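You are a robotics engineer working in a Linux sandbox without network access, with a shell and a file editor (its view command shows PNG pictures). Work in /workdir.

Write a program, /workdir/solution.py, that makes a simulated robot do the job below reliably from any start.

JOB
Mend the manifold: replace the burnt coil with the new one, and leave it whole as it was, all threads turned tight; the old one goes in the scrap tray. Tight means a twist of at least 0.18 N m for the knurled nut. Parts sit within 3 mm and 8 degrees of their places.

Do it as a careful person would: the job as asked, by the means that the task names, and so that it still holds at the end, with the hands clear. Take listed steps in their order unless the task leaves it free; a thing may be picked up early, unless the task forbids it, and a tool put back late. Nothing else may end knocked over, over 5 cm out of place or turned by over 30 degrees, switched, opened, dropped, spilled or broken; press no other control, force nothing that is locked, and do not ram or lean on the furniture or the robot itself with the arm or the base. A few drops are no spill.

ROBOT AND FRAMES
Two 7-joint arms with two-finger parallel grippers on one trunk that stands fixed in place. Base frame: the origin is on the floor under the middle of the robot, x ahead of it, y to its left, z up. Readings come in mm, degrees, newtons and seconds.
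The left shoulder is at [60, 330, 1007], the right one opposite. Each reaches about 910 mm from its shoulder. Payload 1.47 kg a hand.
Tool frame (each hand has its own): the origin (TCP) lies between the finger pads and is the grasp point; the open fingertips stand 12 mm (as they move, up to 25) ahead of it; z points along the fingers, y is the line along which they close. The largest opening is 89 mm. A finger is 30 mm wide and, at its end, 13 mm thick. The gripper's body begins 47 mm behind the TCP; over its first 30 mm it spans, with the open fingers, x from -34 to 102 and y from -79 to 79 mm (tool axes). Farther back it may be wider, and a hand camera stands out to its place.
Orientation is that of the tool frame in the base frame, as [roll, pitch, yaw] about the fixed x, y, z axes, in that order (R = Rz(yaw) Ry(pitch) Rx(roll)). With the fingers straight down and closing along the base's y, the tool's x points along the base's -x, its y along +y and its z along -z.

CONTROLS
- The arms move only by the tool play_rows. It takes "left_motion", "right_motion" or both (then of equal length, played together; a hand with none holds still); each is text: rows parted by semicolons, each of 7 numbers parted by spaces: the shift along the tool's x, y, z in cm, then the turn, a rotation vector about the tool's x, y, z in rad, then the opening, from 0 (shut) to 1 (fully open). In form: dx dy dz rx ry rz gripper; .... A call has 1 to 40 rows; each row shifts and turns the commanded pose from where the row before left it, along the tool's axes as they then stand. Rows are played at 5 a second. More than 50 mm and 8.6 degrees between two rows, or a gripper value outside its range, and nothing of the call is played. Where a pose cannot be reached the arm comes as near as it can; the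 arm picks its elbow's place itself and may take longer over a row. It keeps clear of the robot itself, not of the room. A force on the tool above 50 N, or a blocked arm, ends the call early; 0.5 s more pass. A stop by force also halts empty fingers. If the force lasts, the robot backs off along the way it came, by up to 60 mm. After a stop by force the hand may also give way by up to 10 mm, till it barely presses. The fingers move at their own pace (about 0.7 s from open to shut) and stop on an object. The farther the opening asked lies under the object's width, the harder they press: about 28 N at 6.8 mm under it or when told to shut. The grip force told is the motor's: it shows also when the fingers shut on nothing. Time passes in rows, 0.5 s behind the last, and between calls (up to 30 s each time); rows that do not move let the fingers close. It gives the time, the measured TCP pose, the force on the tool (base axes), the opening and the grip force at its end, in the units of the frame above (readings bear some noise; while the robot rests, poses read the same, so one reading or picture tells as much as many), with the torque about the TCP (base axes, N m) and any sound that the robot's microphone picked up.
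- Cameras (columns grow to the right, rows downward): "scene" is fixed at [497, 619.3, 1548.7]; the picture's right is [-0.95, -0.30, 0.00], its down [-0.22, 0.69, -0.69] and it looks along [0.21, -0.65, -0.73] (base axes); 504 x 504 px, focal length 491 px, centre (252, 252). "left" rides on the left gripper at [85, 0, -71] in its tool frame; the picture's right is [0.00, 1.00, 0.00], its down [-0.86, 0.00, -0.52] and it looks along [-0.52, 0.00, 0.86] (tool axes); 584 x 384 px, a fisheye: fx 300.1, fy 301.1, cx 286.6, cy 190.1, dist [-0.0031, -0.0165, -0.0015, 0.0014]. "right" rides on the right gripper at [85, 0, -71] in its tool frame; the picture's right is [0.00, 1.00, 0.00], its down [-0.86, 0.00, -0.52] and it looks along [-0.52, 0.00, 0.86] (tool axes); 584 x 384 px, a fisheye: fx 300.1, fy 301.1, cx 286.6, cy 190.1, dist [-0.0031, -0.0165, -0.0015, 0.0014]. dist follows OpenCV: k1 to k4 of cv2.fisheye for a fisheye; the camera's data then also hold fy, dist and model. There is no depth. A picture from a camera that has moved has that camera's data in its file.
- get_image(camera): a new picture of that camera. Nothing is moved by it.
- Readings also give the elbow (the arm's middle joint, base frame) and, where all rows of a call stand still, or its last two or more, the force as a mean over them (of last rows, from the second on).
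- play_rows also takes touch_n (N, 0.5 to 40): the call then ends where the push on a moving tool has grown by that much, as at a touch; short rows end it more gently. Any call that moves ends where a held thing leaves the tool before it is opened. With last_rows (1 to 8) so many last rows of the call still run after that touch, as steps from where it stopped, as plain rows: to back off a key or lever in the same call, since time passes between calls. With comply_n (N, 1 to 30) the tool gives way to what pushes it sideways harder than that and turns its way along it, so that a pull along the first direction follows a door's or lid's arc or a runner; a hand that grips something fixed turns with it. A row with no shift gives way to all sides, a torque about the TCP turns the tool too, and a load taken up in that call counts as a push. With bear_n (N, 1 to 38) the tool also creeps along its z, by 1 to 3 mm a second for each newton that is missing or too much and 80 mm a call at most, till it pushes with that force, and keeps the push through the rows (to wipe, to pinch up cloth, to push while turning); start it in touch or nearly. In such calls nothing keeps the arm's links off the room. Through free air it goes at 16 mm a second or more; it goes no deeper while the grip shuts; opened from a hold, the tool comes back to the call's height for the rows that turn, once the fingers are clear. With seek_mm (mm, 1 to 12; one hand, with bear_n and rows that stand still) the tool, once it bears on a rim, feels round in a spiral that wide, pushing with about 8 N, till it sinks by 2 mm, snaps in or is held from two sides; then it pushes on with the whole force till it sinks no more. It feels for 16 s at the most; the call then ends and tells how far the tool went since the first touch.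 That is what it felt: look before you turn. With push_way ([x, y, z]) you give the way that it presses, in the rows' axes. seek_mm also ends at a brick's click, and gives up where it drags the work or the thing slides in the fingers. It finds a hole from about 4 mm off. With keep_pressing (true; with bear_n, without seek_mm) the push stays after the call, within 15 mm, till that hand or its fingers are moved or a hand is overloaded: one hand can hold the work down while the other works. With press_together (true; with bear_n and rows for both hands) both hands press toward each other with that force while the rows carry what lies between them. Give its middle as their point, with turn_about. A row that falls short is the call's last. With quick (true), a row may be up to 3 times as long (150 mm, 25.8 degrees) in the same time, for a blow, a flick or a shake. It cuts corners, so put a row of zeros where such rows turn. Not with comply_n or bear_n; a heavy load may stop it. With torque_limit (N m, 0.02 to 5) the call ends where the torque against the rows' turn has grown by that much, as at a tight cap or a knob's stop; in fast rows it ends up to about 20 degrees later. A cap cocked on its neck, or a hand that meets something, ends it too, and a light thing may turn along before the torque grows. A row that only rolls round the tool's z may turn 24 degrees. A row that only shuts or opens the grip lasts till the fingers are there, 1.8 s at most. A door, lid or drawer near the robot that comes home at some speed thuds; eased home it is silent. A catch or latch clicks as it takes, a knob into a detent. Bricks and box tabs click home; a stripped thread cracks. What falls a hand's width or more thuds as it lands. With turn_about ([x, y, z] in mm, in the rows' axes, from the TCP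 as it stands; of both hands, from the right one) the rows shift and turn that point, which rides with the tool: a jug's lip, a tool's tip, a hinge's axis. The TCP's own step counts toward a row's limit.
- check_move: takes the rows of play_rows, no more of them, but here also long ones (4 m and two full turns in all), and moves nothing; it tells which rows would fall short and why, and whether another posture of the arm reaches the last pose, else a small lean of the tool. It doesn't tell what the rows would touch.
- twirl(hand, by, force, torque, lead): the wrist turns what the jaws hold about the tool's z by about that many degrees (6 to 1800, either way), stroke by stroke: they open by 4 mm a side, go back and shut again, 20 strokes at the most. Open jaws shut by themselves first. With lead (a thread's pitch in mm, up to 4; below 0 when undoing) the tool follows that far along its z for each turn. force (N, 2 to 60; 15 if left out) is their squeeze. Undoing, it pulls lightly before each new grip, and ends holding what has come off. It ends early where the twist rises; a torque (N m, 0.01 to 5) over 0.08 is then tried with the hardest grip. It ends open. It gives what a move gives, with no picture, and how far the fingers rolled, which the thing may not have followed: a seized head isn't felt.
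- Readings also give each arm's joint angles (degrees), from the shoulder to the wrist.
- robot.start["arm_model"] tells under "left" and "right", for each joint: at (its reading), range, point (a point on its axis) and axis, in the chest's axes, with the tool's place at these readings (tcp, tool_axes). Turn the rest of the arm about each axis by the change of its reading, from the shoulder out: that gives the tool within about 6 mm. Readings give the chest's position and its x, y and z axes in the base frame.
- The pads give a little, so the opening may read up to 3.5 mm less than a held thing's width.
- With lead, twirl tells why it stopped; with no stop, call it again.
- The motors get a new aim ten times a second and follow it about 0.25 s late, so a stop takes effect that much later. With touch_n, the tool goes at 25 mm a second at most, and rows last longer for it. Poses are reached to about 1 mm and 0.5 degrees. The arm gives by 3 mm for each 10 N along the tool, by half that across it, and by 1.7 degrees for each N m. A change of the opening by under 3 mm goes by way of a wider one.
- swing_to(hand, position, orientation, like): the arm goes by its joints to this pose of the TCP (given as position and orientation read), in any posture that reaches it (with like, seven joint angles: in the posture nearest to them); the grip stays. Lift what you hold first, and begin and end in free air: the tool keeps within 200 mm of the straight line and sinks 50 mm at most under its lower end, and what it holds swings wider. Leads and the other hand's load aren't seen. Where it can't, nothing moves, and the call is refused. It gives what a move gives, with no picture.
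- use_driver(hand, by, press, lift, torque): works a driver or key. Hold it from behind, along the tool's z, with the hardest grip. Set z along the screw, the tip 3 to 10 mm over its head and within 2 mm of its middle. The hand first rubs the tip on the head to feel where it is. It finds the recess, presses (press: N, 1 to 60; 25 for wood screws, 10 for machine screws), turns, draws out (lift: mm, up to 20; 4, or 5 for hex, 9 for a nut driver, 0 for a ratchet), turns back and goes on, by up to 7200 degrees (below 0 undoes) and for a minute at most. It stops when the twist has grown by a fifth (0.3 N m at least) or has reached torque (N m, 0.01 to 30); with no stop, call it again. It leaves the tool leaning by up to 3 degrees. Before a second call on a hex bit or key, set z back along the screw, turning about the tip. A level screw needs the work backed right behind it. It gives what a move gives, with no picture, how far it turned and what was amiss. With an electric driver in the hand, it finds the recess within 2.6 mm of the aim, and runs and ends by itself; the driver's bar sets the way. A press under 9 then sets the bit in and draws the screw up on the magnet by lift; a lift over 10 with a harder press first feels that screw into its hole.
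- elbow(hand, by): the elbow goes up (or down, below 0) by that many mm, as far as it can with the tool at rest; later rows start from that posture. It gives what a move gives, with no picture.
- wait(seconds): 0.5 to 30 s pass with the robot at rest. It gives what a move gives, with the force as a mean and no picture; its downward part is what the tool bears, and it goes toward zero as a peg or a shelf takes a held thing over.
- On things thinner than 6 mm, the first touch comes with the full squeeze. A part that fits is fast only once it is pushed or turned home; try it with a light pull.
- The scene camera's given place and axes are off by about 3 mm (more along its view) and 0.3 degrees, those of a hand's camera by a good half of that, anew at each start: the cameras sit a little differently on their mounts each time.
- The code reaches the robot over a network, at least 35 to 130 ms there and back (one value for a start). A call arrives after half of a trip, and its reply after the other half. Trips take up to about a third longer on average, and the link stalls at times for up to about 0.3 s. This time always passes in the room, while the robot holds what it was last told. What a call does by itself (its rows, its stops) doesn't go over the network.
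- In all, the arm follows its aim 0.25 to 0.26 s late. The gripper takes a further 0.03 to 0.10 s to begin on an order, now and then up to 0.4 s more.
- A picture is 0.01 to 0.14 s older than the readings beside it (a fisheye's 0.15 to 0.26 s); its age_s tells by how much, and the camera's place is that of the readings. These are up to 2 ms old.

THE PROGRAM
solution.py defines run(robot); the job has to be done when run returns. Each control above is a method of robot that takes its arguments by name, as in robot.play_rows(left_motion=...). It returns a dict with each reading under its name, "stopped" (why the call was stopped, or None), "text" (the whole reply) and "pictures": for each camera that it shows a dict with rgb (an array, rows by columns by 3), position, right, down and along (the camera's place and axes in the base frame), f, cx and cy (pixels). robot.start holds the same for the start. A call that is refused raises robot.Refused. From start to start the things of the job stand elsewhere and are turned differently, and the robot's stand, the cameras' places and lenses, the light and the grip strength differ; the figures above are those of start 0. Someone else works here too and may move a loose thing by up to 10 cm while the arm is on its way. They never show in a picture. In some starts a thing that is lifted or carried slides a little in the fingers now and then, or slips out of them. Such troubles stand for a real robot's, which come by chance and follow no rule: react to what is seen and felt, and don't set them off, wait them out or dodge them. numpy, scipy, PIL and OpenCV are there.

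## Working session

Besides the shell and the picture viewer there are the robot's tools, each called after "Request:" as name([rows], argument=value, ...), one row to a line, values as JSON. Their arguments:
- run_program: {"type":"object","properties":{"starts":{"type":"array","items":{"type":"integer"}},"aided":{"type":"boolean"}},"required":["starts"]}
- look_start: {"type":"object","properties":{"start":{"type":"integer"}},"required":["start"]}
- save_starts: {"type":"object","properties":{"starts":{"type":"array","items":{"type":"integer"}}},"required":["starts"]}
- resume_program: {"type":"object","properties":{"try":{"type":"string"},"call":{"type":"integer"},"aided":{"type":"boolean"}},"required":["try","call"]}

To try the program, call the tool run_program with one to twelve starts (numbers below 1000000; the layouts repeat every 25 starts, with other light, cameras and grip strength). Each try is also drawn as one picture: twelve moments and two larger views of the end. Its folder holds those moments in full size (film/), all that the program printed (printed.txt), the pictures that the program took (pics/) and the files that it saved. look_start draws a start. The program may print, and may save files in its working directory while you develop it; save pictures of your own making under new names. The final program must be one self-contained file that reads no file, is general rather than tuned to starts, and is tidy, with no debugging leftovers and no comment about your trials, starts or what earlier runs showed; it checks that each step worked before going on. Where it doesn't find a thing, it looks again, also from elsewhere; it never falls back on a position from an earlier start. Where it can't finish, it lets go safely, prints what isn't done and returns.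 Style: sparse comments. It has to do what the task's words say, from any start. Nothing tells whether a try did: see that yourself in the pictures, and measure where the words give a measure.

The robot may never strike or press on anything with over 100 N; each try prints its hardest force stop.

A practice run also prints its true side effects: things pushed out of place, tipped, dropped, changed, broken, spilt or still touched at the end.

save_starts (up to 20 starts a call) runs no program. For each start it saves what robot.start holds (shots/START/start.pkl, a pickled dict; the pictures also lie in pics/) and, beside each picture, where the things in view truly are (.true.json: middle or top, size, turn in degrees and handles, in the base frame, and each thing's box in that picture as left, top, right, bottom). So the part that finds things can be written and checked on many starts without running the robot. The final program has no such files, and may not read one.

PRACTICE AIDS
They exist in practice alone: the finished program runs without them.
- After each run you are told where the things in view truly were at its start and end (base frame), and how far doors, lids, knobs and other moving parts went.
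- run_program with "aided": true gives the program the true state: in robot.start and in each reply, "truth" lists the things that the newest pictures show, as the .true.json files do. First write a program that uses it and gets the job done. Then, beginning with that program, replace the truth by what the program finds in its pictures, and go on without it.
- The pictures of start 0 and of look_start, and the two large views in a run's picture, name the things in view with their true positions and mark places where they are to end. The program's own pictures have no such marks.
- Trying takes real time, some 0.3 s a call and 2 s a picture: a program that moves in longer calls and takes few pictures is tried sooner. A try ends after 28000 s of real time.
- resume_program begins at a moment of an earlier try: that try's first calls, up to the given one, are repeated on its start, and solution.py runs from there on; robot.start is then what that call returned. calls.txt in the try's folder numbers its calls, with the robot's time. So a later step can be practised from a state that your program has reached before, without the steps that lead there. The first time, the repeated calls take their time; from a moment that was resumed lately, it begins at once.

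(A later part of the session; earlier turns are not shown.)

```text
{'stopped': None, 'text': 'left hand would fall short: row 3, 4 (row 3: the arm is stretched; short by 328.0 mm and 0.0 degrees; no clear posture reaches the last pose from here)', 'left hand would fall short': 'row 3, 4 (row 3: the arm is stretched; short by 328.0 mm and 0.0 degrees; no clear posture reaches the last pose from here)', 'truth': [{'name': 'coil', 'centre': [675.0, 208.0, 812.0], 'size': [26.0, 34.0, 32.0], 'yaw': -90.0, 'tilt': 0, 'foot_top_z': [796.0, 828.0]}, {'name': 'new coil', 'centre': [746.0, 341.0, 756.0], 'size': [26.0, 34.0, 32.0], 'yaw': 162.0, 'tilt': 0, 'foot_top_z': [740.0, 772.0]}, {'name': 'coil', 'centre': [675.0, 92.0, 812.0], 'size': [26.0, 34.0, 32.0], 'yaw': -90.0, 'tilt': 0, 'foot_top_z': [796.0, 828.0]}, {'name': 'clear hood', 'centre': [675.0, 150.0, 819.0], 'size': [191.0, 71.0, 111.0], 'yaw': -90.0, 'tilt': 0, 'foot_top_z': [764.0, 875.0]}, {'name': 'knurled nut', 'centre': [675.0, 208.0, 834.0], 'size': [26.0, 26.0, 13.0], 'yaw': -90.0, 'tilt': 0, 'foot_top_z': [828.0, 841.0]}, {'name': 'knurled nut', 'centre': [675.0, 150.0, 834.0], 'size': [26.0, 26.0, 13.0], 'yaw': -90.0, 'tilt': 0, 'foot_top_z': [828.0, 841.0]}, {'name': 'knurled nut', 'centre': [675.0, 92.0, 834.0], 'size': [26.0, 26.0, 13.0], 'yaw': -90.0, 'tilt': 0, 'foot_top_z': [828.0, 841.0]}, {'name': 'burnt coil', 'centre': [675.0, 150.0, 812.0], 'size': [26.0, 34.0, 32.0], 'yaw': -90.0, 'tilt': 0, 'foot_top_z': [796.0, 828.0]}, {'name': 'scrap tray', 'top': [690.0, -92.0, 744.0], 'size': [116.0, 86.0], 'yaw': -67.0}, {'name': 'leaflet', 'centre': [977.0, 92.0, 873.0], 'size': [420.0, 193.0, 265.0], 'yaw': -91.0, 'tilt': 0, 'foot_top_z': [740.0, 1005.0]}, {'name': 'small parts bin', 'centre': [1060.0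, 550.0, 782.0], 'size': [138.0, 180.0, 85.0], 'yaw': -92.0, 'tilt': 0, 'foot_top_z': [740.0, 825.0]}], 'pictures': {}}

start 14: the program ran to its end; ended at 33 s after 27 calls; force stops 0; side effects: none; picture: runs/014_start14/film.png
truly, at the start (base frame, mm): coil middle [675.0, 308.0, 812.0], turned -90.0 degrees; new coil middle [579.0, 341.0, 756.0], turned 17.0 degrees; coil middle [675.0, 192.0, 812.0], turned -90.0 degrees; clear hood middle [675.0, 250.0, 819.0], turned -90.0 degrees; knurled nut middle [675.0, 308.0, 834.0], turned -90.0 degrees; knurled nut middle [675.0, 250.0, 834.0], turned -90.0 degrees; knurled nut middle [675.0, 192.0, 834.0], turned -90.0 degrees; burnt coil middle [675.0, 250.0, 812.0], turned -90.0 degrees; scrap tray top [693.0, -29.0, 744.0], turned -130.0 degrees
truly, at the end (base frame, mm): coil middle [675.0, 308.0, 812.0], turned -90.0 degrees; new coil middle [579.0, 341.0, 756.0], turned 17.0 degrees; coil middle [675.0, 192.0, 812.0], turned -90.0 degrees; clear hood middle [675.0, 250.0, 819.0], turned -90.0 degrees; knurled nut middle [675.0, 308.0, 834.0], turned -90.0 degrees; knurled nut middle [675.0, 250.0, 834.0], turned -90.0 degrees; knurled nut middle [675.0, 192.0, 834.0], turned -90.0 degrees; burnt coil middle [675.0, 250.0, 812.0], turned -90.0 degrees; scrap tray top [693.0, -29.0, 744.0], turned -130.0 degrees; leaflet middle [912.0, 197.0, 873.0], turned -92.0 degrees; scrap tray middle [693.0, -29.0, 757.0], turned -130.0 degrees
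3] w 89.0 0.0 t 22.4  
m [674.4 250.8 921. ] yaw 179.9 j7 -4.6 F [0.4, -0.4, -0.6] T [0.0, 0.02, 0.02] w 89.0 0.0 t 25.4  
hold [674.4 250.5 921. ] yaw -179.9 j7 -4.5 F [0.14, 0.02, -0.12] T [0.01, 0.03, 0.0] w 89.0 0.1 t 26.2  
m [673.3 250.4 920.4] yaw 89.9 j7 -88.9 F [-0.2, 0.5, -0.2] T [-0.06, -0.04, -0.02] w 89.0 0.1 t 29.2  
hold [673.9 249.9 920.2] yaw 90.0 j7 -88.8 F [0.16, 0.07, 0.24] T [0.02, 0.03, 0.05] w 89.0 0.0 t 30.0  
m [580.9 339.4 917.8] yaw 107.0 j7 -79.2 F [0.2, -1.0, -0.6] T [-0.01, 0.01, -0.03] w 89.0 0.1 t 31.6  
hold [581.3 339.5 918.6] yaw 107.0 j7 -79.2 F [-0.28, -0.38, 0.05] T [0.04, -0.02, 0.02] w 89.0 0.0 t 32.4  
{'stopped': None, 'text': 'left hand would fall short: row 2, 4 (row 2: the arm is stretched; short by 35.0 mm and 0.0 degrees; another posture of the arm reaches the last pose)', 'left hand would fall short': 'row 2, 4 (row 2: the arm is stretched; short by 35.0 mm and 0.0 degrees; another posture of the arm reaches the last pose)', 'truth': [{'name': 'coil', 'centre': [675.0, 308.0, 812.0], 'size': [26.0, 34.0, 32.0], 'yaw': -90.0, 'tilt': 0, 'foot_top_z': [796.0, 828.0]}, {'name': 'new coil', 'centre': [579.0, 341.0, 756.0], 'size': [26.0, 34.0, 32.0], 'yaw': 17.0, 'tilt': 0, 'foot_top_z': [740.0, 772.0]}, {'name': 'coil', 'centre': [675.0, 192.0, 812.0], 'size': [26.0, 34.0, 32.0], 'yaw': -90.0, 'tilt': 0, 'foot_top_z': [796.0, 828.0]}, {'name': 'clear hood', 'centre': [675.0, 250.0, 819.0], 'size': [191.0, 71.0, 111.0], 'yaw': -90.0, 'tilt': 0, 'foot_top_z': [764.0, 875.0]}, {'name': 'knurled nut', 'centre': [675.0, 308.0, 834.0], 'size': [26.0, 26.0, 13.0], 'yaw': -90.0, 'tilt': 0, 'foot_top_z': [828.0, 841.0]}, {'name': 'knurled nut', 'centre': [675.0, 250.0, 834.0], 'size': [26.0, 26.0, 13.0], 'yaw': -90.0, 'tilt': 0, 'foot_top_z':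 [828.0, 841.0]}, {'name': 'knurled nut', 'centre': [675.0, 192.0, 834.0], 'size': [26.0, 26.0, 13.0], 'yaw': -90.0, 'tilt': 0, 'foot_top_z': [828.0, 841.0]}, {'name': 'burnt coil', 'centre': [675.0, 250.0, 812.0], 'size': [26.0, 34.0, 32.0], 'yaw': -90.0, 'tilt': 0, 'foot_top_z': [796.0, 828.0]}, {'name': 'scrap tray', 'top': [693.0, -29.0, 744.0], 'size': [116.0, 86.0], 'yaw': -130.0}, {'name': 'leaflet', 'centre': [912.0, 197.0, 873.0], 'size': [420.0, 193.0, 265.0], 'yaw': -92.0, 'tilt': 0, 'foot_top_z': [740.0, 1005.0]}, {'name': 'scrap tray', 'centre': [693.0, -29.0, 757.0], 'size': [130.0, 100.0, 35.0], 'yaw': -130.0, 'tilt': 0, 'foot_top_z': [740.0, 775.0]}], 'pictures': {}}

start 16: the program ran to its end; ended at 34 s after 27 calls; force stops 0; side effects: none; picture: runs/014_start16/film.png
truly, at the start (base frame, mm): coil middle [725.0, 308.0, 812.0], turned -90.0 degrees; new coil middle [835.0, 241.0, 756.0], turned -69.0 degrees; coil middle [725.0, 192.0, 812.0], turned -90.0 degrees; clear hood middle [725.0, 250.0, 819.0], turned -90.0 degrees; knurled nut middle [725.0, 308.0, 834.0], turned -90.0 degrees; knurled nut middle [725.0, 250.0, 834.0], turned -90.0 degrees; knurled nut middle [725.0, 192.0, 834.0], turned -90.0 degrees; burnt coil middle [725.0, 250.0, 812.0], turned -90.0 degrees; scrap tray top [604.0, 310.0, 744.0], turned -78.0 degrees; scrap tray middle [604.0, 310.0, 757.0], turned -78.0 degrees
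truly, at the end (base frame, mm): coil middle [725.0, 308.0, 812.0], turned -90.0 degrees; new coil middle [835.0, 241.0, 756.0], turned -69.0 degrees; coil middle [725.0, 192.0, 812.0], turned -90.0 degrees; clear hood middle [725.0, 250.0, 819.0], turned -90.0 degrees; knurled nut middle [725.0, 308.0, 834.0], turned -90.0 degrees; knurled nut middle [725.0, 250.0, 834.0], turned -90.0 degrees; knurled nut middle [725.0, 192.0, 834.0], turned -90.0 degrees; burnt coil middle [725.0, 250.0, 812.0], turned -90.0 degrees; scrap tray top [604.0, 310.0, 744.0], turned -78.0 degrees; scrap tray middle [604.0, 310.0, 757.0], turned -78.0 degrees; leaflet middle [1023.0, 263.0, 873.0], turned -78.0 degrees
w 88.9 0.0 t 21.9  
m [724.7 249.3 919.8] yaw -179.9 j7 18.4 F [-0.5, 0.3, 0.4] T [0.0, 0.0, -0.01] w 88.9 0.0 t 25.1  
hold [724.7 249.3 919.8] yaw 179.9 j7 18.2 F [0.18, 0.12, -0.03] T [0.0, 0.0, 0.0] w 88.9 0.0 t 25.9  
m [724.4 249.4 920.3] yaw -89.9 j7 103.6 F [-0.6, 0.0, 0.3] T [-0.01, -0.02, 0.01] w 88.9 0.0 t 29.1  
hold [724.8 250.2 919.9] yaw -89.9 j7 103.5 F [0.08, 0.16, -0.15] T [-0.01, -0.01, 0.0] w 88.9 0.0 t 29.9  
m [744.4 240.8 919.9] yaw -159.2 j7 36.2 F [-0.2, -0.2, -0.2] T [0.01, -0.01, -0.01] w 88.9 0.0 t 32.5  
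hold [744.4 240.7 920. ] yaw -159.0 j7 36.4 F [-0.13, 0.13, -0.09] T [0.03, -0.02, -0.01] w 88.9 0.2 t 33.3  
{'stopped': None, 'text': 'left hand would fall short: row 2, 3 (row 2: the arm is stretched; short by 376.0 mm and 0.0 degrees; another posture of the arm reaches the last pose)', 'left hand would fall short': 'row 2, 3 (row 2: the arm is stretched; short by 376.0 mm and 0.0 degrees; another posture of the arm reaches the last pose)', 'truth': [{'name': 'coil', 'centre': [725.0, 308.0, 812.0], 'size': [26.0, 34.0, 32.0], 'yaw': -90.0, 'tilt': 0, 'foot_top_z': [796.0, 828.0]}, {'name': 'new coil', 'centre': [835.0, 241.0, 756.0], 'size': [26.0, 34.0, 32.0], 'yaw': -69.0, 'tilt': 0, 'foot_top_z': [740.0, 772.0]}, {'name': 'coil', 'centre': [725.0, 192.0, 812.0], 'size': [26.0, 34.0, 32.0], 'yaw': -90.0, 'tilt': 0, 'foot_top_z': [796.0, 828.0]}, {'name': 'clear hood', 'centre': [725.0, 250.0, 819.0], 'size': [191.0, 71.0, 111.0], 'yaw': -90.0, 'tilt': 0, 'foot_top_z': [764.0, 875.0]}, {'name': 'knurled nut', 'centre': [725.0, 308.0, 834.0], 'size': [26.0, 26.0, 13.0], 'yaw': -90.0, 'tilt': 0, 'foot_top_z': [828.0, 841.0]}, {'name': 'knurled nut', 'centre': [725.0, 250.0, 834.0], 'size': [26.0, 26.0, 13.0], 'yaw': -90.0, 'tilt': 0, 'foot_top_z': [828.0, 841.0]}, {'name': 'knurled nut', 'centre': [725.0, 192.0, 834.0], 'size': [26.0, 26.0, 13.0], 'yaw': -90.0, 'tilt': 0, 'foot_top_z': [828.0, 841.0]}, {'name': 'burnt coil', 'centre': [725.0, 250.0, 812.0], 'size': [26.0, 34.0, 32.0], 'yaw': -90.0, 'tilt': 0, 'foot_top_z': [796.0, 828.0]}, {'name': 'scrap tray', 'top': [604.0, 310.0, 744.0], 'size': [116.0, 86.0], 'yaw': -78.0}, {'name': 'scrap tray', 'centre': [604.0, 310.0, 757.0], 'size': [130.0, 100.0, 35.0], 'yaw': -78.0, 'tilt': 0, 'foot_top_z': [740.0, 775.0]},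 {'name': 'leaflet', 'centre': [1023.0, 263.0, 873.0], 'size': [420.0, 193.0, 265.0], 'yaw': -78.0, 'tilt': 0, 'foot_top_z': [740.0, 1005.0]}], 'pictures': {}}

start 17: the program ran to its end; ended at 31 s after 27 calls; force stops 0; side effects: none; picture: runs/014_start17/film.png
truly, at the start (base frame, mm): coil middle [675.0, 208.0, 812.0], turned -90.0 degrees; new coil middle [520.0, 314.0, 756.0], turned 3.0 degrees; coil middle [675.0, 92.0, 812.0], turned -90.0 degrees; clear hood middle [675.0, 150.0, 819.0], turned -90.0 degrees; knurled nut middle [675.0, 208.0, 834.0], turned -90.0 degrees; knurled nut middle [675.0, 150.0, 834.0], turned -90.0 degrees; knurled nut middle [675.0, 92.0, 834.0], turned -90.0 degrees; burnt coil middle [675.0, 150.0, 812.0], turned -90.0 degrees; scrap tray top [778.0, -130.0, 744.0], turned -85.0 degrees
truly, at the end (base frame, mm): coil middle [675.0, 208.0, 812.0], turned -90.0 degrees; new coil middle [520.0, 314.0, 756.0], turned 3.0 degrees; coil middle [675.0, 92.0, 812.0], turned -90.0 degrees; clear hood middle [675.0, 150.0, 819.0], turned -90.0 degrees; knurled nut middle [675.0, 208.0, 834.0], turned -90.0 degrees; knurled nut middle [675.0, 150.0, 834.0], turned -90.0 degrees; burnt coil middle [675.0, 150.0, 812.0], turned -90.0 degrees; scrap tray top [778.0, -130.0, 744.0], turned -85.0 degrees; leaflet middle [930.0, 207.0, 873.0], turned -94.0 degrees
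0.03, 0.0] w 88.5 0.2 t 19.9  
hold [672.8 150.5 921.1] yaw -90.1 j7 90.8 F [0.21, 0.28, 0.03] T [0.02, 0.0, -0.01] w 88.5 0.2 t 20.7  
m [675.5 148.7 920.7] yaw 179.9 j7 6.7 F [0.1, -0.7, -0.7] T [0.0, 0.02, -0.01] w 88.5 0.1 t 23.8  
hold [675.4 148.7 920.5] yaw -179.9 j7 6.8 F [-0.15, -0.11, 0.28] T [-0.02, 0.01, -0.01] w 88.5 0.1 t 24.6  
m [675.1 149.8 921.1] yaw 89.9 j7 -78.0 F [-0.3, 0.1, 0.1] T [-0.05, -0.03, -0.04] w 88.5 0.1 t 27.7  
hold [675.1 149.6 921.2] yaw 90.1 j7 -77.8 F [0.01, 0.03, 0.1] T [0.0, -0.01, -0.01] w 88.5 0.1 t 28.5  
m [519.7 314.2 921.8] yaw 92.8 j7 -85.8 F [0.4, 0.3, -0.1] T [0.01, -0.03, 0.03] w 88.5 0.0 t 30.4  
hold [520.  314.4 922.1] yaw 92.8 j7 -85.7 F [-0.18, -0.13, 0.27] T [0.0, 0.02, -0.01] w 88.5 0.0 t 31.2  
{'stopped': None, 'text': 'left hand would fall short: row 4 (row 4: joint 7 at its end (1 is at the shoulder); short by 0.0 mm and 85.0 degrees; another posture of the arm reaches the last pose)', 'left hand would fall short': 'row 4 (row 4: joint 7 at its end (1 is at the shoulder); short by 0.0 mm and 85.0 degrees; another posture of the arm reaches the last pose)', 'truth': [{'name': 'coil', 'centre': [675.0, 208.0, 812.0], 'size': [26.0, 34.0, 32.0], 'yaw': -90.0, 'tilt': 0, 'foot_top_z': [796.0, 828.0]}, {'name': 'new coil', 'centre': [520.0, 314.0, 756.0], 'size': [26.0, 34.0, 32.0], 'yaw': 3.0, 'tilt': 0, 'foot_top_z': [740.0, 772.0]}, {'name': 'coil', 'centre': [675.0, 92.0, 812.0], 'size': [26.0, 34.0, 32.0], 'yaw': -90.0, 'tilt': 0, 'foot_top_z': [796.0, 828.0]}, {'name': 'clear hood', 'centre': [675.0, 150.0, 819.0], 'size': [191.0, 71.0, 111.0], 'yaw': -90.0, 'tilt': 0, 'foot_top_z': [764.0, 875.0]}, {'name': 'knurled nut', 'centre': [675.0, 208.0, 834.0], 'size': [26.0, 26.0, 13.0], 'yaw': -90.0, 'tilt': 0, 'foot_top_z':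 [828.0, 841.0]}, {'name': 'knurled nut', 'centre': [675.0, 150.0, 834.0], 'size': [26.0, 26.0, 13.0], 'yaw': -90.0, 'tilt': 0, 'foot_top_z': [828.0, 841.0]}, {'name': 'knurled nut', 'centre': [675.0, 92.0, 834.0], 'size': [26.0, 26.0, 13.0], 'yaw': -90.0, 'tilt': 0, 'foot_top_z': [828.0, 841.0]}, {'name': 'burnt coil', 'centre': [675.0, 150.0, 812.0], 'size': [26.0, 34.0, 32.0], 'yaw': -90.0, 'tilt': 0, 'foot_top_z': [796.0, 828.0]}, {'name': 'scrap tray', 'top': [778.0, -130.0, 744.0], 'size': [116.0, 86.0], 'yaw': -85.0}, {'name': 'leaflet', 'centre': [930.0, 207.0, 873.0], 'size': [420.0, 193.0, 265.0], 'yaw': -94.0, 'tilt': 0, 'foot_top_z': [740.0, 1005.0]}], 'pictures': {}}

start 19: the program ran to its end; ended at 31 s after 27 calls; force stops 0; side effects: none; picture: runs/014_start19/film.png
truly, at the start (base frame, mm): coil middle [675.0, 108.0, 812.0], turned -90.0 degrees; new coil middle [600.0, 348.0, 756.0], turned -128.0 degrees; coil middle [675.0, -8.0, 812.0], turned -90.0 degrees; clear hood middle [675.0, 50.0, 819.0], turned -90.0 degrees; knurled nut middle [675.0, 108.0, 834.0], turned -90.0 degrees; knurled nut middle [675.0, 50.0, 834.0], turned -90.0 degrees; knurled nut middle [675.0, -8.0, 834.0], turned -90.0 degrees; burnt coil middle [675.0, 50.0, 812.0], turned -90.0 degrees; scrap tray top [662.0, -195.0, 744.0], turned -84.0 degrees; scrap tray middle [662.0, -195.0, 757.0], turned -84.0 degrees
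truly, at the end (base frame, mm): coil middle [675.0, 108.0, 812.0], turned -90.0 degrees; new coil middle [600.0, 348.0, 756.0], turned -128.0 degrees; coil middle [675.0, -8.0, 812.0], turned -90.0 degrees; clear hood middle [675.0, 50.0, 819.0], turned -90.0 degrees; knurled nut middle [675.0, 108.0, 834.0], turned -90.0 degrees; knurled nut middle [675.0, 50.0, 834.0], turned -90.0 degrees; knurled nut middle [675.0, -8.0, 834.0], turned -90.0 degrees; burnt coil middle [675.0, 50.0, 812.0], turned -90.0 degrees; scrap tray top [662.0, -195.0, 744.0], turned -84.0 degrees
  49.8 980.4] yaw -89.9 j7 105.3 F [0.06, -0.27, -0.07] T [-0.02, 0.01, 0.01] w 88.8 0.1 t 16.2  
m [676.3  49.  920.9] yaw -89.9 j7 104.3 F [0.6, 0.2, 0.3] T [0.06, -0.01, -0.01] w 88.8 0.1 t 18.1  
hold [676.2  49.  920.4] yaw -89.9 j7 104.3 F [-0.13, -0.02, -0.18] T [0.04, 0.01, 0.0] w 88.8 0.0 t 19.7  
m [674.3  49.2 920.1] yaw 179.7 j7 19.0 F [-0.4, 0.1, 0.1] T [-0.02, -0.02, 0.0] w 88.8 0.0 t 22.8  
hold [674.5  49.6 920.2] yaw 179.9 j7 19.2 F [-0.37, -0.03, 0.01] T [-0.01, 0.03, -0.01] w 88.8 0.1 t 23.6  
m [675.2  49.4 919.7] yaw 90.0 j7 -66.2 F [0.0, -0.4, -0.2] T [0.0, -0.02, 0.0] w 88.8 0.1 t 26.6  
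hold [675.2  49.4 919.5] yaw 90.1 j7 -66.1 F [0.09, 0.09, 0.26] T [-0.01, 0.0, -0.04] w 88.8 0.0 t 27.4  
m [599.1 344.9 921.8] yaw 142.1 j7 -43.9 F [0.4, -0.1, 0.1] T [0.03, 0.0, 0.02] w 88.8 0.1 t 29.7  
hold [599.6 345.8 920.8] yaw 142.1 j7 -43.9 F [0.13, -0.2, 0.04] T [0.02, 0.01, 0.01] w 88.8 0.2 t 30.5  
{'stopped': None, 'text': 'left hand would fall short: row 2, 3, 4 (row 2: the arm is stretched; short by 190.0 mm and 0.0 degrees; another posture of the arm reaches the last pose)', 'left hand would fall short': 'row 2, 3, 4 (row 2: the arm is stretched; short by 190.0 mm and 0.0 degrees; another posture of the arm reaches the last pose)', 'truth': [{'name': 'coil', 'centre': [675.0, 108.0, 812.0], 'size': [26.0, 34.0, 32.0], 'yaw': -90.0, 'tilt': 0, 'foot_top_z': [796.0, 828.0]}, {'name': 'new coil', 'centre': [600.0, 348.0, 756.0], 'size': [26.0, 34.0, 32.0], 'yaw': -128.0, 'tilt': 0, 'foot_top_z': [740.0, 772.0]}, {'name': 'coil', 'centre': [675.0, -8.0, 812.0], 'size': [26.0, 34.0, 32.0], 'yaw': -90.0, 'tilt': 0, 'foot_top_z': [796.0, 828.0]}, {'name': 'clear hood', 'centre': [675.0, 50.0, 819.0], 'size': [191.0, 71.0, 111.0], 'yaw': -90.0, 'tilt': 0, 'foot_top_z': [764.0, 875.0]}, {'name': 'knurled nut', 'centre': [675.0, 108.0, 834.0], 'size': [26.0, 26.0, 13.0], 'yaw': -90.0, 'tilt': 0, 'foot_top_z': [828.0, 841.0]}, {'name': 'knurled nut', 'centre': [675.0, 50.0, 834.0], 'size': [26.0, 26.0, 13.0], 'yaw': -90.0, 'tilt': 0, 'foot_top_z': [828.0, 841.0]}, {'name': 'knurled nut', 'centre': [675.0, -8.0, 834.0], 'size': [26.0, 26.0, 13.0], 'yaw': -90.0, 'tilt': 0, 'foot_top_z': [828.0, 841.0]}, {'name': 'burnt coil', 'centre': [675.0, 50.0, 812.0], 'size': [26.0, 34.0, 32.0], 'yaw': -90.0, 'tilt': 0, 'foot_top_z': [796.0, 828.0]}, {'name': 'scrap tray', 'top':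 [662.0, -195.0, 744.0], 'size': [116.0, 86.0], 'yaw': -84.0}], 'pictures': {}}

start 21: the program ran to its end; ended at 30 s after 27 calls; force stops 0; side effects: none; picture: runs/014_start21/film.png
truly, at the start (base frame, mm): coil middle [675.0, 208.0, 812.0], turned -90.0 degrees; new coil middle [715.0, 340.0, 756.0], turned -80.0 degrees; coil middle [675.0, 92.0, 812.0], turned -90.0 degrees; clear hood middle [675.0, 150.0, 819.0], turned -90.0 degrees; knurled nut middle [675.0, 208.0, 834.0], turned -90.0 degrees; knurled nut middle [675.0, 150.0, 834.0], turned -90.0 degrees; knurled nut middle [675.0, 92.0, 834.0], turned -90.0 degrees; burnt coil middle [675.0, 150.0, 812.0], turned -90.0 degrees; scrap tray top [599.0, -58.0, 744.0], turned -128.0 degrees; scrap tray middle [599.0, -58.0, 757.0], turned -128.0 degrees
truly, at the end (base frame, mm): coil middle [675.0, 208.0, 812.0], turned -90.0 degrees; new coil middle [715.0, 340.0, 756.0], turned -80.0 degrees; coil middle [675.0, 92.0, 812.0], turned -90.0 degrees; clear hood middle [675.0, 150.0, 819.0], turned -90.0 degrees; knurled nut middle [675.0, 208.0, 834.0], turned -90.0 degrees; knurled nut middle [675.0, 150.0, 834.0], turned -90.0 degrees; knurled nut middle [675.0, 92.0, 834.0], turned -90.0 degrees; burnt coil middle [675.0, 150.0, 812.0], turned -90.0 degrees; scrap tray top [599.0, -58.0, 744.0], turned -128.0 degrees; leaflet middle [934.0, 212.0, 873.0], turned -108.0 degrees; packet of rings middle [1070.0, 550.0, 766.0], turned -95.0 degrees; small parts bin middle [1060.0, 550.0, 782.0], turned -92.0 degrees; scrap tray middle [599.0, -58.0, 757.0], turned -128.0 degrees
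03, -0.02, 0.0] w 88.6 0.1 t 25.5  
hold [674.7 149.7 919.1] yaw 90.1 j7 -87.7 F [-0.06, -0.03, 0.11] T [0.01, 0.01, -0.03] w 88.6 0.1 t 26.2  
m [715.8 340.2 920.9] yaw -169.9 j7 -10.0 F [-0.3, -0.3, 1.0] T [0.01, 0.02, -0.02] w 88.6 0.1 t 29.5  
hold [715.4 340.4 920.7] yaw -170.1 j7 -10.2 F [0.17, -0.2, -0.14] T [0.01, 0.0, 0.01] w 88.6 0.0 t 30.2  
{'stopped': None, 'text': 'left hand would fall short: row 2, 3 (row 2: the arm is stretched; short by 345.0 mm and 0.0 degrees; another posture of the arm reaches the last pose)', 'left hand would fall short': 'row 2, 3 (row 2: the arm is stretched; short by 345.0 mm and 0.0 degrees; another posture of the arm reaches the last pose)', 'truth': [{'name': 'coil', 'centre': [675.0, 208.0, 812.0], 'size': [26.0, 34.0, 32.0], 'yaw': -90.0, 'tilt': 0, 'foot_top_z': [796.0, 828.0]}, {'name': 'new coil', 'centre': [715.0, 340.0, 756.0], 'size': [26.0, 34.0, 32.0], 'yaw': -80.0, 'tilt': 0, 'foot_top_z': [740.0, 772.0]}, {'name': 'coil', 'centre': [675.0, 92.0, 812.0], 'size': [26.0, 34.0, 32.0], 'yaw': -90.0, 'tilt': 0, 'foot_top_z': [796.0, 828.0]}, {'name': 'clear hood', 'centre': [675.0, 150.0, 819.0], 'size': [191.0, 71.0, 111.0], 'yaw': -90.0, 'tilt': 0, 'foot_top_z': [764.0, 875.0]}, {'name': 'knurled nut', 'centre': [675.0, 208.0, 834.0], 'size': [26.0, 26.0, 13.0], 'yaw': -90.0, 'tilt': 0, 'foot_top_z': [828.0, 841.0]}, {'name': 'knurled nut', 'centre': [675.0, 150.0, 834.0], 'size': [26.0, 26.0, 13.0], 'yaw': -90.0, 'tilt': 0, 'foot_top_z': [828.0, 841.0]}, {'name': 'knurled nut', 'centre': [675.0, 92.0, 834.0], 'size': [26.0, 26.0, 13.0], 'yaw': -90.0, 'tilt': 0, 'foot_top_z': [828.0, 841.0]}, {'name': 'burnt coil', 'centre': [675.0, 150.0, 812.0], 'size': [26.0, 34.0, 32.0], 'yaw': -90.0, 'tilt': 0, 'foot_top_z': [796.0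, 828.0]}, {'name': 'scrap tray', 'top': [599.0, -58.0, 744.0], 'size': [116.0, 86.0], 'yaw': -128.0}, {'name': 'leaflet', 'centre': [934.0, 212.0, 873.0], 'size': [420.0, 193.0, 265.0], 'yaw': -108.0, 'tilt': 0, 'foot_top_z': [740.0, 1005.0]}, {'name': 'packet of rings', 'centre': [1070.0, 550.0, 766.0], 'size': [70.0, 95.0, 45.0], 'yaw': -95.0, 'tilt': 0, 'foot_top_z': [744.0, 789.0]}, {'name': 'small parts bin', 'centre': [1060.0, 550.0, 782.0], 'size': [138.0, 180.0, 85.0], 'yaw': -92.0, 'tilt': 0, 'foot_top_z': [740.0, 825.0]}, {'name': 'scrap tray', 'centre': [599.0, -58.0, 757.0], 'size': [130.0, 100.0, 35.0], 'yaw': -128.0, 'tilt': 0, 'foot_top_z': [740.0, 775.0]}], 'pictures': {}}

start 24: the program ran to its end; ended at 33 s after 28 calls; force stops 0; side effects: none; picture: runs/014_start24/film.png
truly, at the start (base frame, mm): coil middle [675.0, 108.0, 812.0], turned -90.0 degrees; new coil middle [547.0, -4.0, 756.0], turned -78.0 degrees; coil middle [675.0, -8.0, 812.0], turned -90.0 degrees; clear hood middle [675.0, 50.0, 819.0], turned -90.0 degrees; knurled nut middle [675.0, 108.0, 834.0], turned -90.0 degrees; knurled nut middle [675.0, 50.0, 834.0], turned -90.0 degrees; knurled nut middle [675.0, -8.0, 834.0], turned -90.0 degrees; burnt coil middle [675.0, 50.0, 812.0], turned -90.0 degrees; scrap tray top [664.0, -166.0, 744.0], turned -89.0 degrees; scrap tray middle [664.0, -166.0, 757.0], turned -89.0 degrees
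truly, at the end (base frame, mm): coil middle [675.0, 108.0, 812.0], turned -90.0 degrees; new coil middle [547.0, -4.0, 756.0], turned -78.0 degrees; coil middle [675.0, -8.0, 812.0], turned -90.0 degrees; clear hood middle [675.0, 50.0, 819.0], turned -90.0 degrees; knurled nut middle [675.0, 108.0, 834.0], turned -90.0 degrees; knurled nut middle [675.0, 50.0, 834.0], turned -90.0 degrees; knurled nut middle [675.0, -8.0, 834.0], turned -90.0 degrees; burnt coil middle [675.0, 50.0, 812.0], turned -90.0 degrees; scrap tray top [664.0, -166.0, 744.0], turned -89.0 degrees; scrap tray middle [664.0, -166.0, 757.0], turned -89.0 degrees; leaflet middle [986.0, -20.0, 873.0], turned -92.0 degrees
 w 88.6 0.1 t 21.8  
hold [674.9  49.  920.3] yaw -180.0 j7 19.7 F [0.1, 0.28, -0.07] T [-0.01, -0.01, -0.02] w 88.6 0.1 t 22.6  
m [675.1  49.5 919.6] yaw 90.0 j7 -65.0 F [0.3, -0.5, -0.1] T [-0.03, -0.01, 0.0] w 88.6 0.0 t 25.6  
hold [675.1  49.5 919.6] yaw 89.9 j7 -65.1 F [0.06, 0.05, -0.16] T [-0.03, 0.01, -0.03] w 88.6 0.2 t 26.4  
m [611.5  22.7 920.2] yaw 141.2 j7 -12.7 F [-0.6, -0.6, 0.4] T [0.02, -0.01, 0.02] w 88.6 0.0 t 29.3  
m [547.7  -4.9 919.3] yaw -168.1 j7 41.5 F [-0.8, 0.9, 0.3] T [-0.02, -0.06, 0.0] w 88.6 0.0 t 32.0  
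hold [547.7  -4.9 919.4] yaw -168.1 j7 41.5 F [-0.1, -0.24, -0.09] T [0.0, -0.01, -0.03] w 88.6 0.1 t 32.8  
{'stopped': None, 'text': 'left hand would fall short: row 2, 3 (row 2: the arm is stretched; short by 237.0 mm and 0.0 degrees; another posture of the arm reaches the last pose)', 'left hand would fall short': 'row 2, 3 (row 2: the arm is stretched; short by 237.0 mm and 0.0 degrees; another posture of the arm reaches the last pose)', 'truth': [{'name': 'coil', 'centre': [675.0, 108.0, 812.0], 'size': [26.0, 34.0, 32.0], 'yaw': -90.0, 'tilt': 0, 'foot_top_z': [796.0, 828.0]}, {'name': 'new coil', 'centre': [547.0, -4.0, 756.0], 'size': [26.0, 34.0, 32.0], 'yaw': -78.0, 'tilt': 0, 'foot_top_z': [740.0, 772.0]}, {'name': 'coil', 'centre': [675.0, -8.0, 812.0], 'size': [26.0, 34.0, 32.0], 'yaw': -90.0, 'tilt': 0, 'foot_top_z': [796.0, 828.0]}, {'name': 'clear hood', 'centre': [675.0, 50.0, 819.0], 'size': [191.0, 71.0, 111.0], 'yaw': -90.0, 'tilt': 0, 'foot_top_z': [764.0, 875.0]}, {'name': 'knurled nut', 'centre': [675.0, 108.0, 834.0], 'size': [26.0, 26.0, 13.0], 'yaw': -90.0, 'tilt': 0, 'foot_top_z': [828.0, 841.0]}, {'name': 'knurled nut', 'centre': [675.0, 50.0, 834.0], 'size': [26.0, 26.0, 13.0], 'yaw': -90.0, 'tilt': 0, 'foot_top_z': [828.0, 841.0]}, {'name': 'knurled nut', 'centre': [675.0, -8.0, 834.0], 'size': [26.0, 26.0, 13.0], 'yaw': -90.0, 'tilt': 0, 'foot_top_z': [828.0, 841.0]}, {'name': 'burnt coil', 'centre': [675.0, 50.0, 812.0], 'size': [26.0, 34.0, 32.0], 'yaw': -90.0, 'tilt': 0, 'foot_top_z': [796.0, 828.0]}, {'name': 'scrap tray', 'top': [664.0, -166.0, 744.0], 'size': [116.0, 86.0], 'yaw': -89.0}, {'name': 'scrap tray', 'centre': [664.0, -166.0, 757.0], 'size': [130.0, 100.0, 35.0], 'yaw': -89.0, 'tilt': 0, 'foot_top_z': [740.0, 775.0]}, {'name':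 'leaflet', 'centre': [986.0, -20.0, 873.0], 'size': [420.0, 193.0, 265.0], 'yaw': -92.0, 'tilt': 0, 'foot_top_z': [740.0, 1005.0]}], 'pictures': {}}
```

```bash
cd /workdir; ls; ls dev; cat dev/lib.py; cat dev/cam.py; cat dev/kin.py
```

```text
dev
pics
runs
shots
solution.py
start0
cam.py
e1.py
e10.py
e2.py
e3.py
e4.py
e5.py
e6.py
e7.py
e8.py
e9.py
kin.py
last
lib.py
mk.sh
py
sc0.png
sc1.png
sc2.png
sheet.py
summ.py
v.png
import numpy as np, cv2
from scipy.spatial.transform import Rotation as Rot
np.set_printoptions(precision=2, suppress=True)
def down(yaw=0.0, lean=0.0):
    return (Rot.from_euler('z', yaw, degrees=True) * Rot.from_euler('y', 180 + lean, degrees=True)).as_matrix()

class Arm:
    def __init__(s, robot, name, state):
        s.robot, s.name, s.state = robot, name, state
        s.grip = min(1.0, state['r'][name + '_gripper_width'] / 88.7)
        if s.get('grasp_force') > 10: s.grip = 0
        s.sync()
    def sync(s): s.cp, s.cR = s.p, s.R
    def get(s, k): return s.state['r'][s.name + '_' + k]
    @property
    def p(s): return np.array(s.get('position'), float)
    @property
    def R(s): return Rot.from_euler('xyz', s.get('orientation'), degrees=True).as_matrix()
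    def log(s, tag):
        r = s.state['r']
        ex = [l for l in r['text'].split('\n') if not l.startswith(('right', 'chest', 'left_', 'time', 'left joints', 'stopped', 'stops so'))]
        if tag: print(tag, s.p, 'yaw %.1f' % np.degrees(np.arctan2(-s.R[1,0], -s.R[0,0])), 'j7', s.get('joint angles')[6], 'F', r.get(s.name + '_mean force', s.get('ft_force')), 'T', s.get('ft_torque'), 'w', s.get('gripper_width'), s.get('grasp_force'), 't', r['time'], (r['stopped'] or '').replace('the commanded pose', 'cp').replace('the force on the tool changed by as much as was asked', 'TOUCH').replace('(left hand)','').split('; cp')[0][:250], ex or '')
    def play(s, rows, tag='', **kw):
        txt = '; '.join(' '.join('%.5f' % v for v in r) for r in rows)
        r = s.robot.play_rows(**{s.name + '_motion': txt}, **kw)
        s.state['r'] = r
        s.grip = rows[-1][6]
        for row in rows:
            s.cp = s.cp + s.cR @ np.array(row[:3]) * 10
            s.cR = s.cR @ Rot.from_rotvec(row[3:6]).as_matrix()
        s.log(tag)
        if 'out of reach' in r['text']: raise RuntimeError('reach')
        if r['stopped'] or 'bear_n' in kw or 'comply_n' in kw: s.sync()
        return r
    def move(s, p, R=None, step=40.0, grip=None, tag='', **kw):
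        p = np.array(p, float)
        R = s.cR if R is None else R
        rv = Rot.from_matrix(s.cR.T @ R).as_rotvec()
        n = int(max(1, np.ceil(np.linalg.norm(p - s.cp) / step), np.ceil(np.degrees(np.linalg.norm(rv)) / 8)))
        g = s.grip if grip is None else grip
        rows = [[*((s.cR @ Rot.from_rotvec(rv * i / n).as_matrix()).T @ (p - s.cp) / n / 10), *(rv / n), g] for i in range(n)]
        return s.play(rows, tag or ('touch' if kw else ''), **kw)
    def roll(s, deg, dz=0, per=23, **kw):
        n = int(np.ceil(abs(deg) / per))
        return s.play([[0, 0, -dz / n / 10, 0, 0, -np.radians(deg) / n, s.grip]] * n, 'roll', **kw)
    def hold(s, g=None, n=1, **kw):
        return s.play([[0] * 6 + [s.grip if g is None else g]] * n, 'hold', **kw)
    def look(s):
        return s.robot.get_image(camera=s.name)['pictures'][s.name]
def tr(L, names=('knurled nut', 'burnt coil', 'new coil', 'clear hood')):
    r = L.robot.get_image(camera=L.name)
    print('   TRUTH', [(t['name'], t['centre'], t['yaw'], t['tilt']) for t in r['truth'] if t['name'] in names and 'centre' in t and abs(abs(t['centre'][1]-150)-58)>1])
import numpy as np, cv2, json
from PIL import Image
def load(f):
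    d=json.load(open(f.replace('.png','.json'))); d['rgb']=np.array(Image.open(f).convert('RGB')); return d
class Cam:
    def __init__(s,pic):
        s.rgb=np.asarray(pic['rgb']); s.p=np.array(pic['position'],float)
        A=np.array([pic['right'],pic['down'],pic['along']],float); u,_,vt=np.linalg.svd(A); s.A=u@vt
        s.f=np.array([pic['f'],pic.get('fy',pic['f'])],float); s.c=np.array([pic['cx'],pic['cy']],float)
        s.k=np.array(pic['dist'],float) if pic.get('model')=='fisheye' else None
    def bend(s,t):
        q=t*t; k=s.k; return t*(1+q*(k[0]+q*(k[1]+q*(k[2]+q*k[3]))))
    def px(s,P):
        v=(np.asarray(P,float)-s.p)@s.A.T
        if s.k is None: return v[...,:2]/v[...,2:]*s.f+s.c
        r=np.maximum(np.hypot(v[...,0],v[...,1]),1e-9)
        return v[...,:2]*(s.bend(np.arctan2(r,v[...,2]))/r)[...,None]*s.f+s.c
    def ray(s,uv):
        m=(np.asarray(uv,float)-s.c)/s.f
        if s.k is None: v=np.concatenate([m,np.ones_like(m[...,:1])],-1)
        else:
            d=np.maximum(np.linalg.norm(m,axis=-1),1e-9); t=d.copy()
            for _ in range(8): t=t+d-s.bend(t)
            v=np.concatenate([m*(np.sin(t)/d)[...,None],np.cos(t)[...,None]],-1)
        v=v@s.A; return v/np.linalg.norm(v,axis=-1,keepdims=True)
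    def on(s,uv,z):
        d=s.ray(uv); return s.p+d*((z-s.p[2])/d[...,2])[...,None]
    def plane(s,o,ex,ey,hx,hy,res):
        a=np.arange(-hx,hx+1e-6,res);b=np.arange(-hy,hy+1e-6,res)
        P=np.array(o,float)+a[None,:,None]*np.array(ex,float)+b[:,None,None]*np.array(ey,float)
        uv=s.px(P).astype(np.float32); return cv2.remap(s.rgb,uv[...,0],uv[...,1],cv2.INTER_CUBIC)
def grid(im,hx,hy,res,step=10):
    im=im.copy(); o=im.copy()
    for x in range(-int(hx//step)*step,int(hx)+1,step):
        cv2.line(o,(int(round((x+hx)/res)),0),(int(round((x+hx)/res)),9999),(255,0,0) if x==0 else (255,255,0),1)
    for y in range(-int(hy//step)*step,int(hy)+1,step):
        cv2.line(o,(0,int(round((y+hy)/res))),(9999,int(round((y+hy)/res))),(255,0,0) if y==0 else (255,255,0),1)
    return cv2.addWeighted(im,.7,o,.3,0)
def tile(ims,cols,f='dev/v.png'):
    h=max(i.shape[0] for i in ims);w=max(i.shape[1] for i in ims)
    S=np.zeros((h*((len(ims)+cols-1)//cols),w*cols,3),np.uint8)
    for k,i in enumerate(ims):
        if i.ndim==2:i=np.dstack([i]*3)
        S[h*(k//cols):h*(k//cols)+i.shape[0],w*(k%cols):w*(k%cols)+i.shape[1]]=i
    Image.fromarray(S).save(f)
import numpy as np, pickle
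from scipy.spatial.transform import Rotation as Rot
from lib import down
class Kin:
    def __init__(s,start,hand):
        m=start['arm_model'][hand]; c=np.array(start['chest position']); A=np.array(start['chest axes'],float)
        s.q0=np.radians(m['at']); s.lim=np.radians(m['range']); s.pt=c+np.array(m['point'])@A; ax=np.array(m['axis'])@A
        s.ax=ax/np.linalg.norm(ax,axis=1,keepdims=True); s.p0=c+np.array(m['tcp'])@A; s.R0=(np.array(m['tool_axes'])@A).T
    def fk(s,q):
        Rs=Rot.from_rotvec(s.ax*(q-s.q0)[:,None]).as_matrix()
        R=np.eye(3);t=np.zeros(3);P=[];X=[]
        for i in range(7):
            P.append(R@s.pt[i]+t);X.append(R@s.ax[i])
            t=t+R@(s.pt[i]-Rs[i]@s.pt[i]);R=R@Rs[i]
        return R@s.p0+t,R@s.R0,np.array(P),np.array(X)
    def ik(s,p,R,q,n=60,margin=0):
        q=q.copy()
        for _ in range(n):
            pp,RR,P,X=s.fk(q)
            e=np.r_[p-pp,200*Rot.from_matrix(R@RR.T).as_rotvec()]
            if np.linalg.norm(e)<.3:break
            J=np.r_[np.cross(X,pp-P).T,200*X.T]
            dq=J.T@np.linalg.solve(J@J.T+100*np.eye(6),e)
            q=np.clip(q+dq*min(1,.3/np.abs(dq).max()),s.lim[:,0]+margin,s.lim[:,1]-margin)
        return q,np.linalg.norm(e)
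if __name__=='__main__':
    st=pickle.load(open('shots/0/start.pkl','rb'))
    K=Kin(st,'left')
    print(K.fk(np.radians([37.0, 36.6, -32.9, 65.3, 19.0, 83.1, -172.9]))[:2])
    print(np.round(K.fk(np.zeros(7))[0],1),np.round(K.fk(np.zeros(7))[2],1),np.round(K.fk(np.zeros(7))[3],2))
    K.lim[6]=[-9,9]
    for z in [770,850,950,1000,1050]:
        for lean in [0,-10,-20,-30,-40]:
            q=K.q0.copy()
            for x in range(500,1100,5):
                q,e=K.ik(np.array([x,330,z]),down(0,lean),q)
                if e>1:break
            print(z,lean,x-5-60,end=' | ')
        print()
    for s in range(25):
        st=pickle.load(open(f'shots/{s}/start.pkl','rb')); print(s,st['left_joint angles'],st['right_joint angles'])
```

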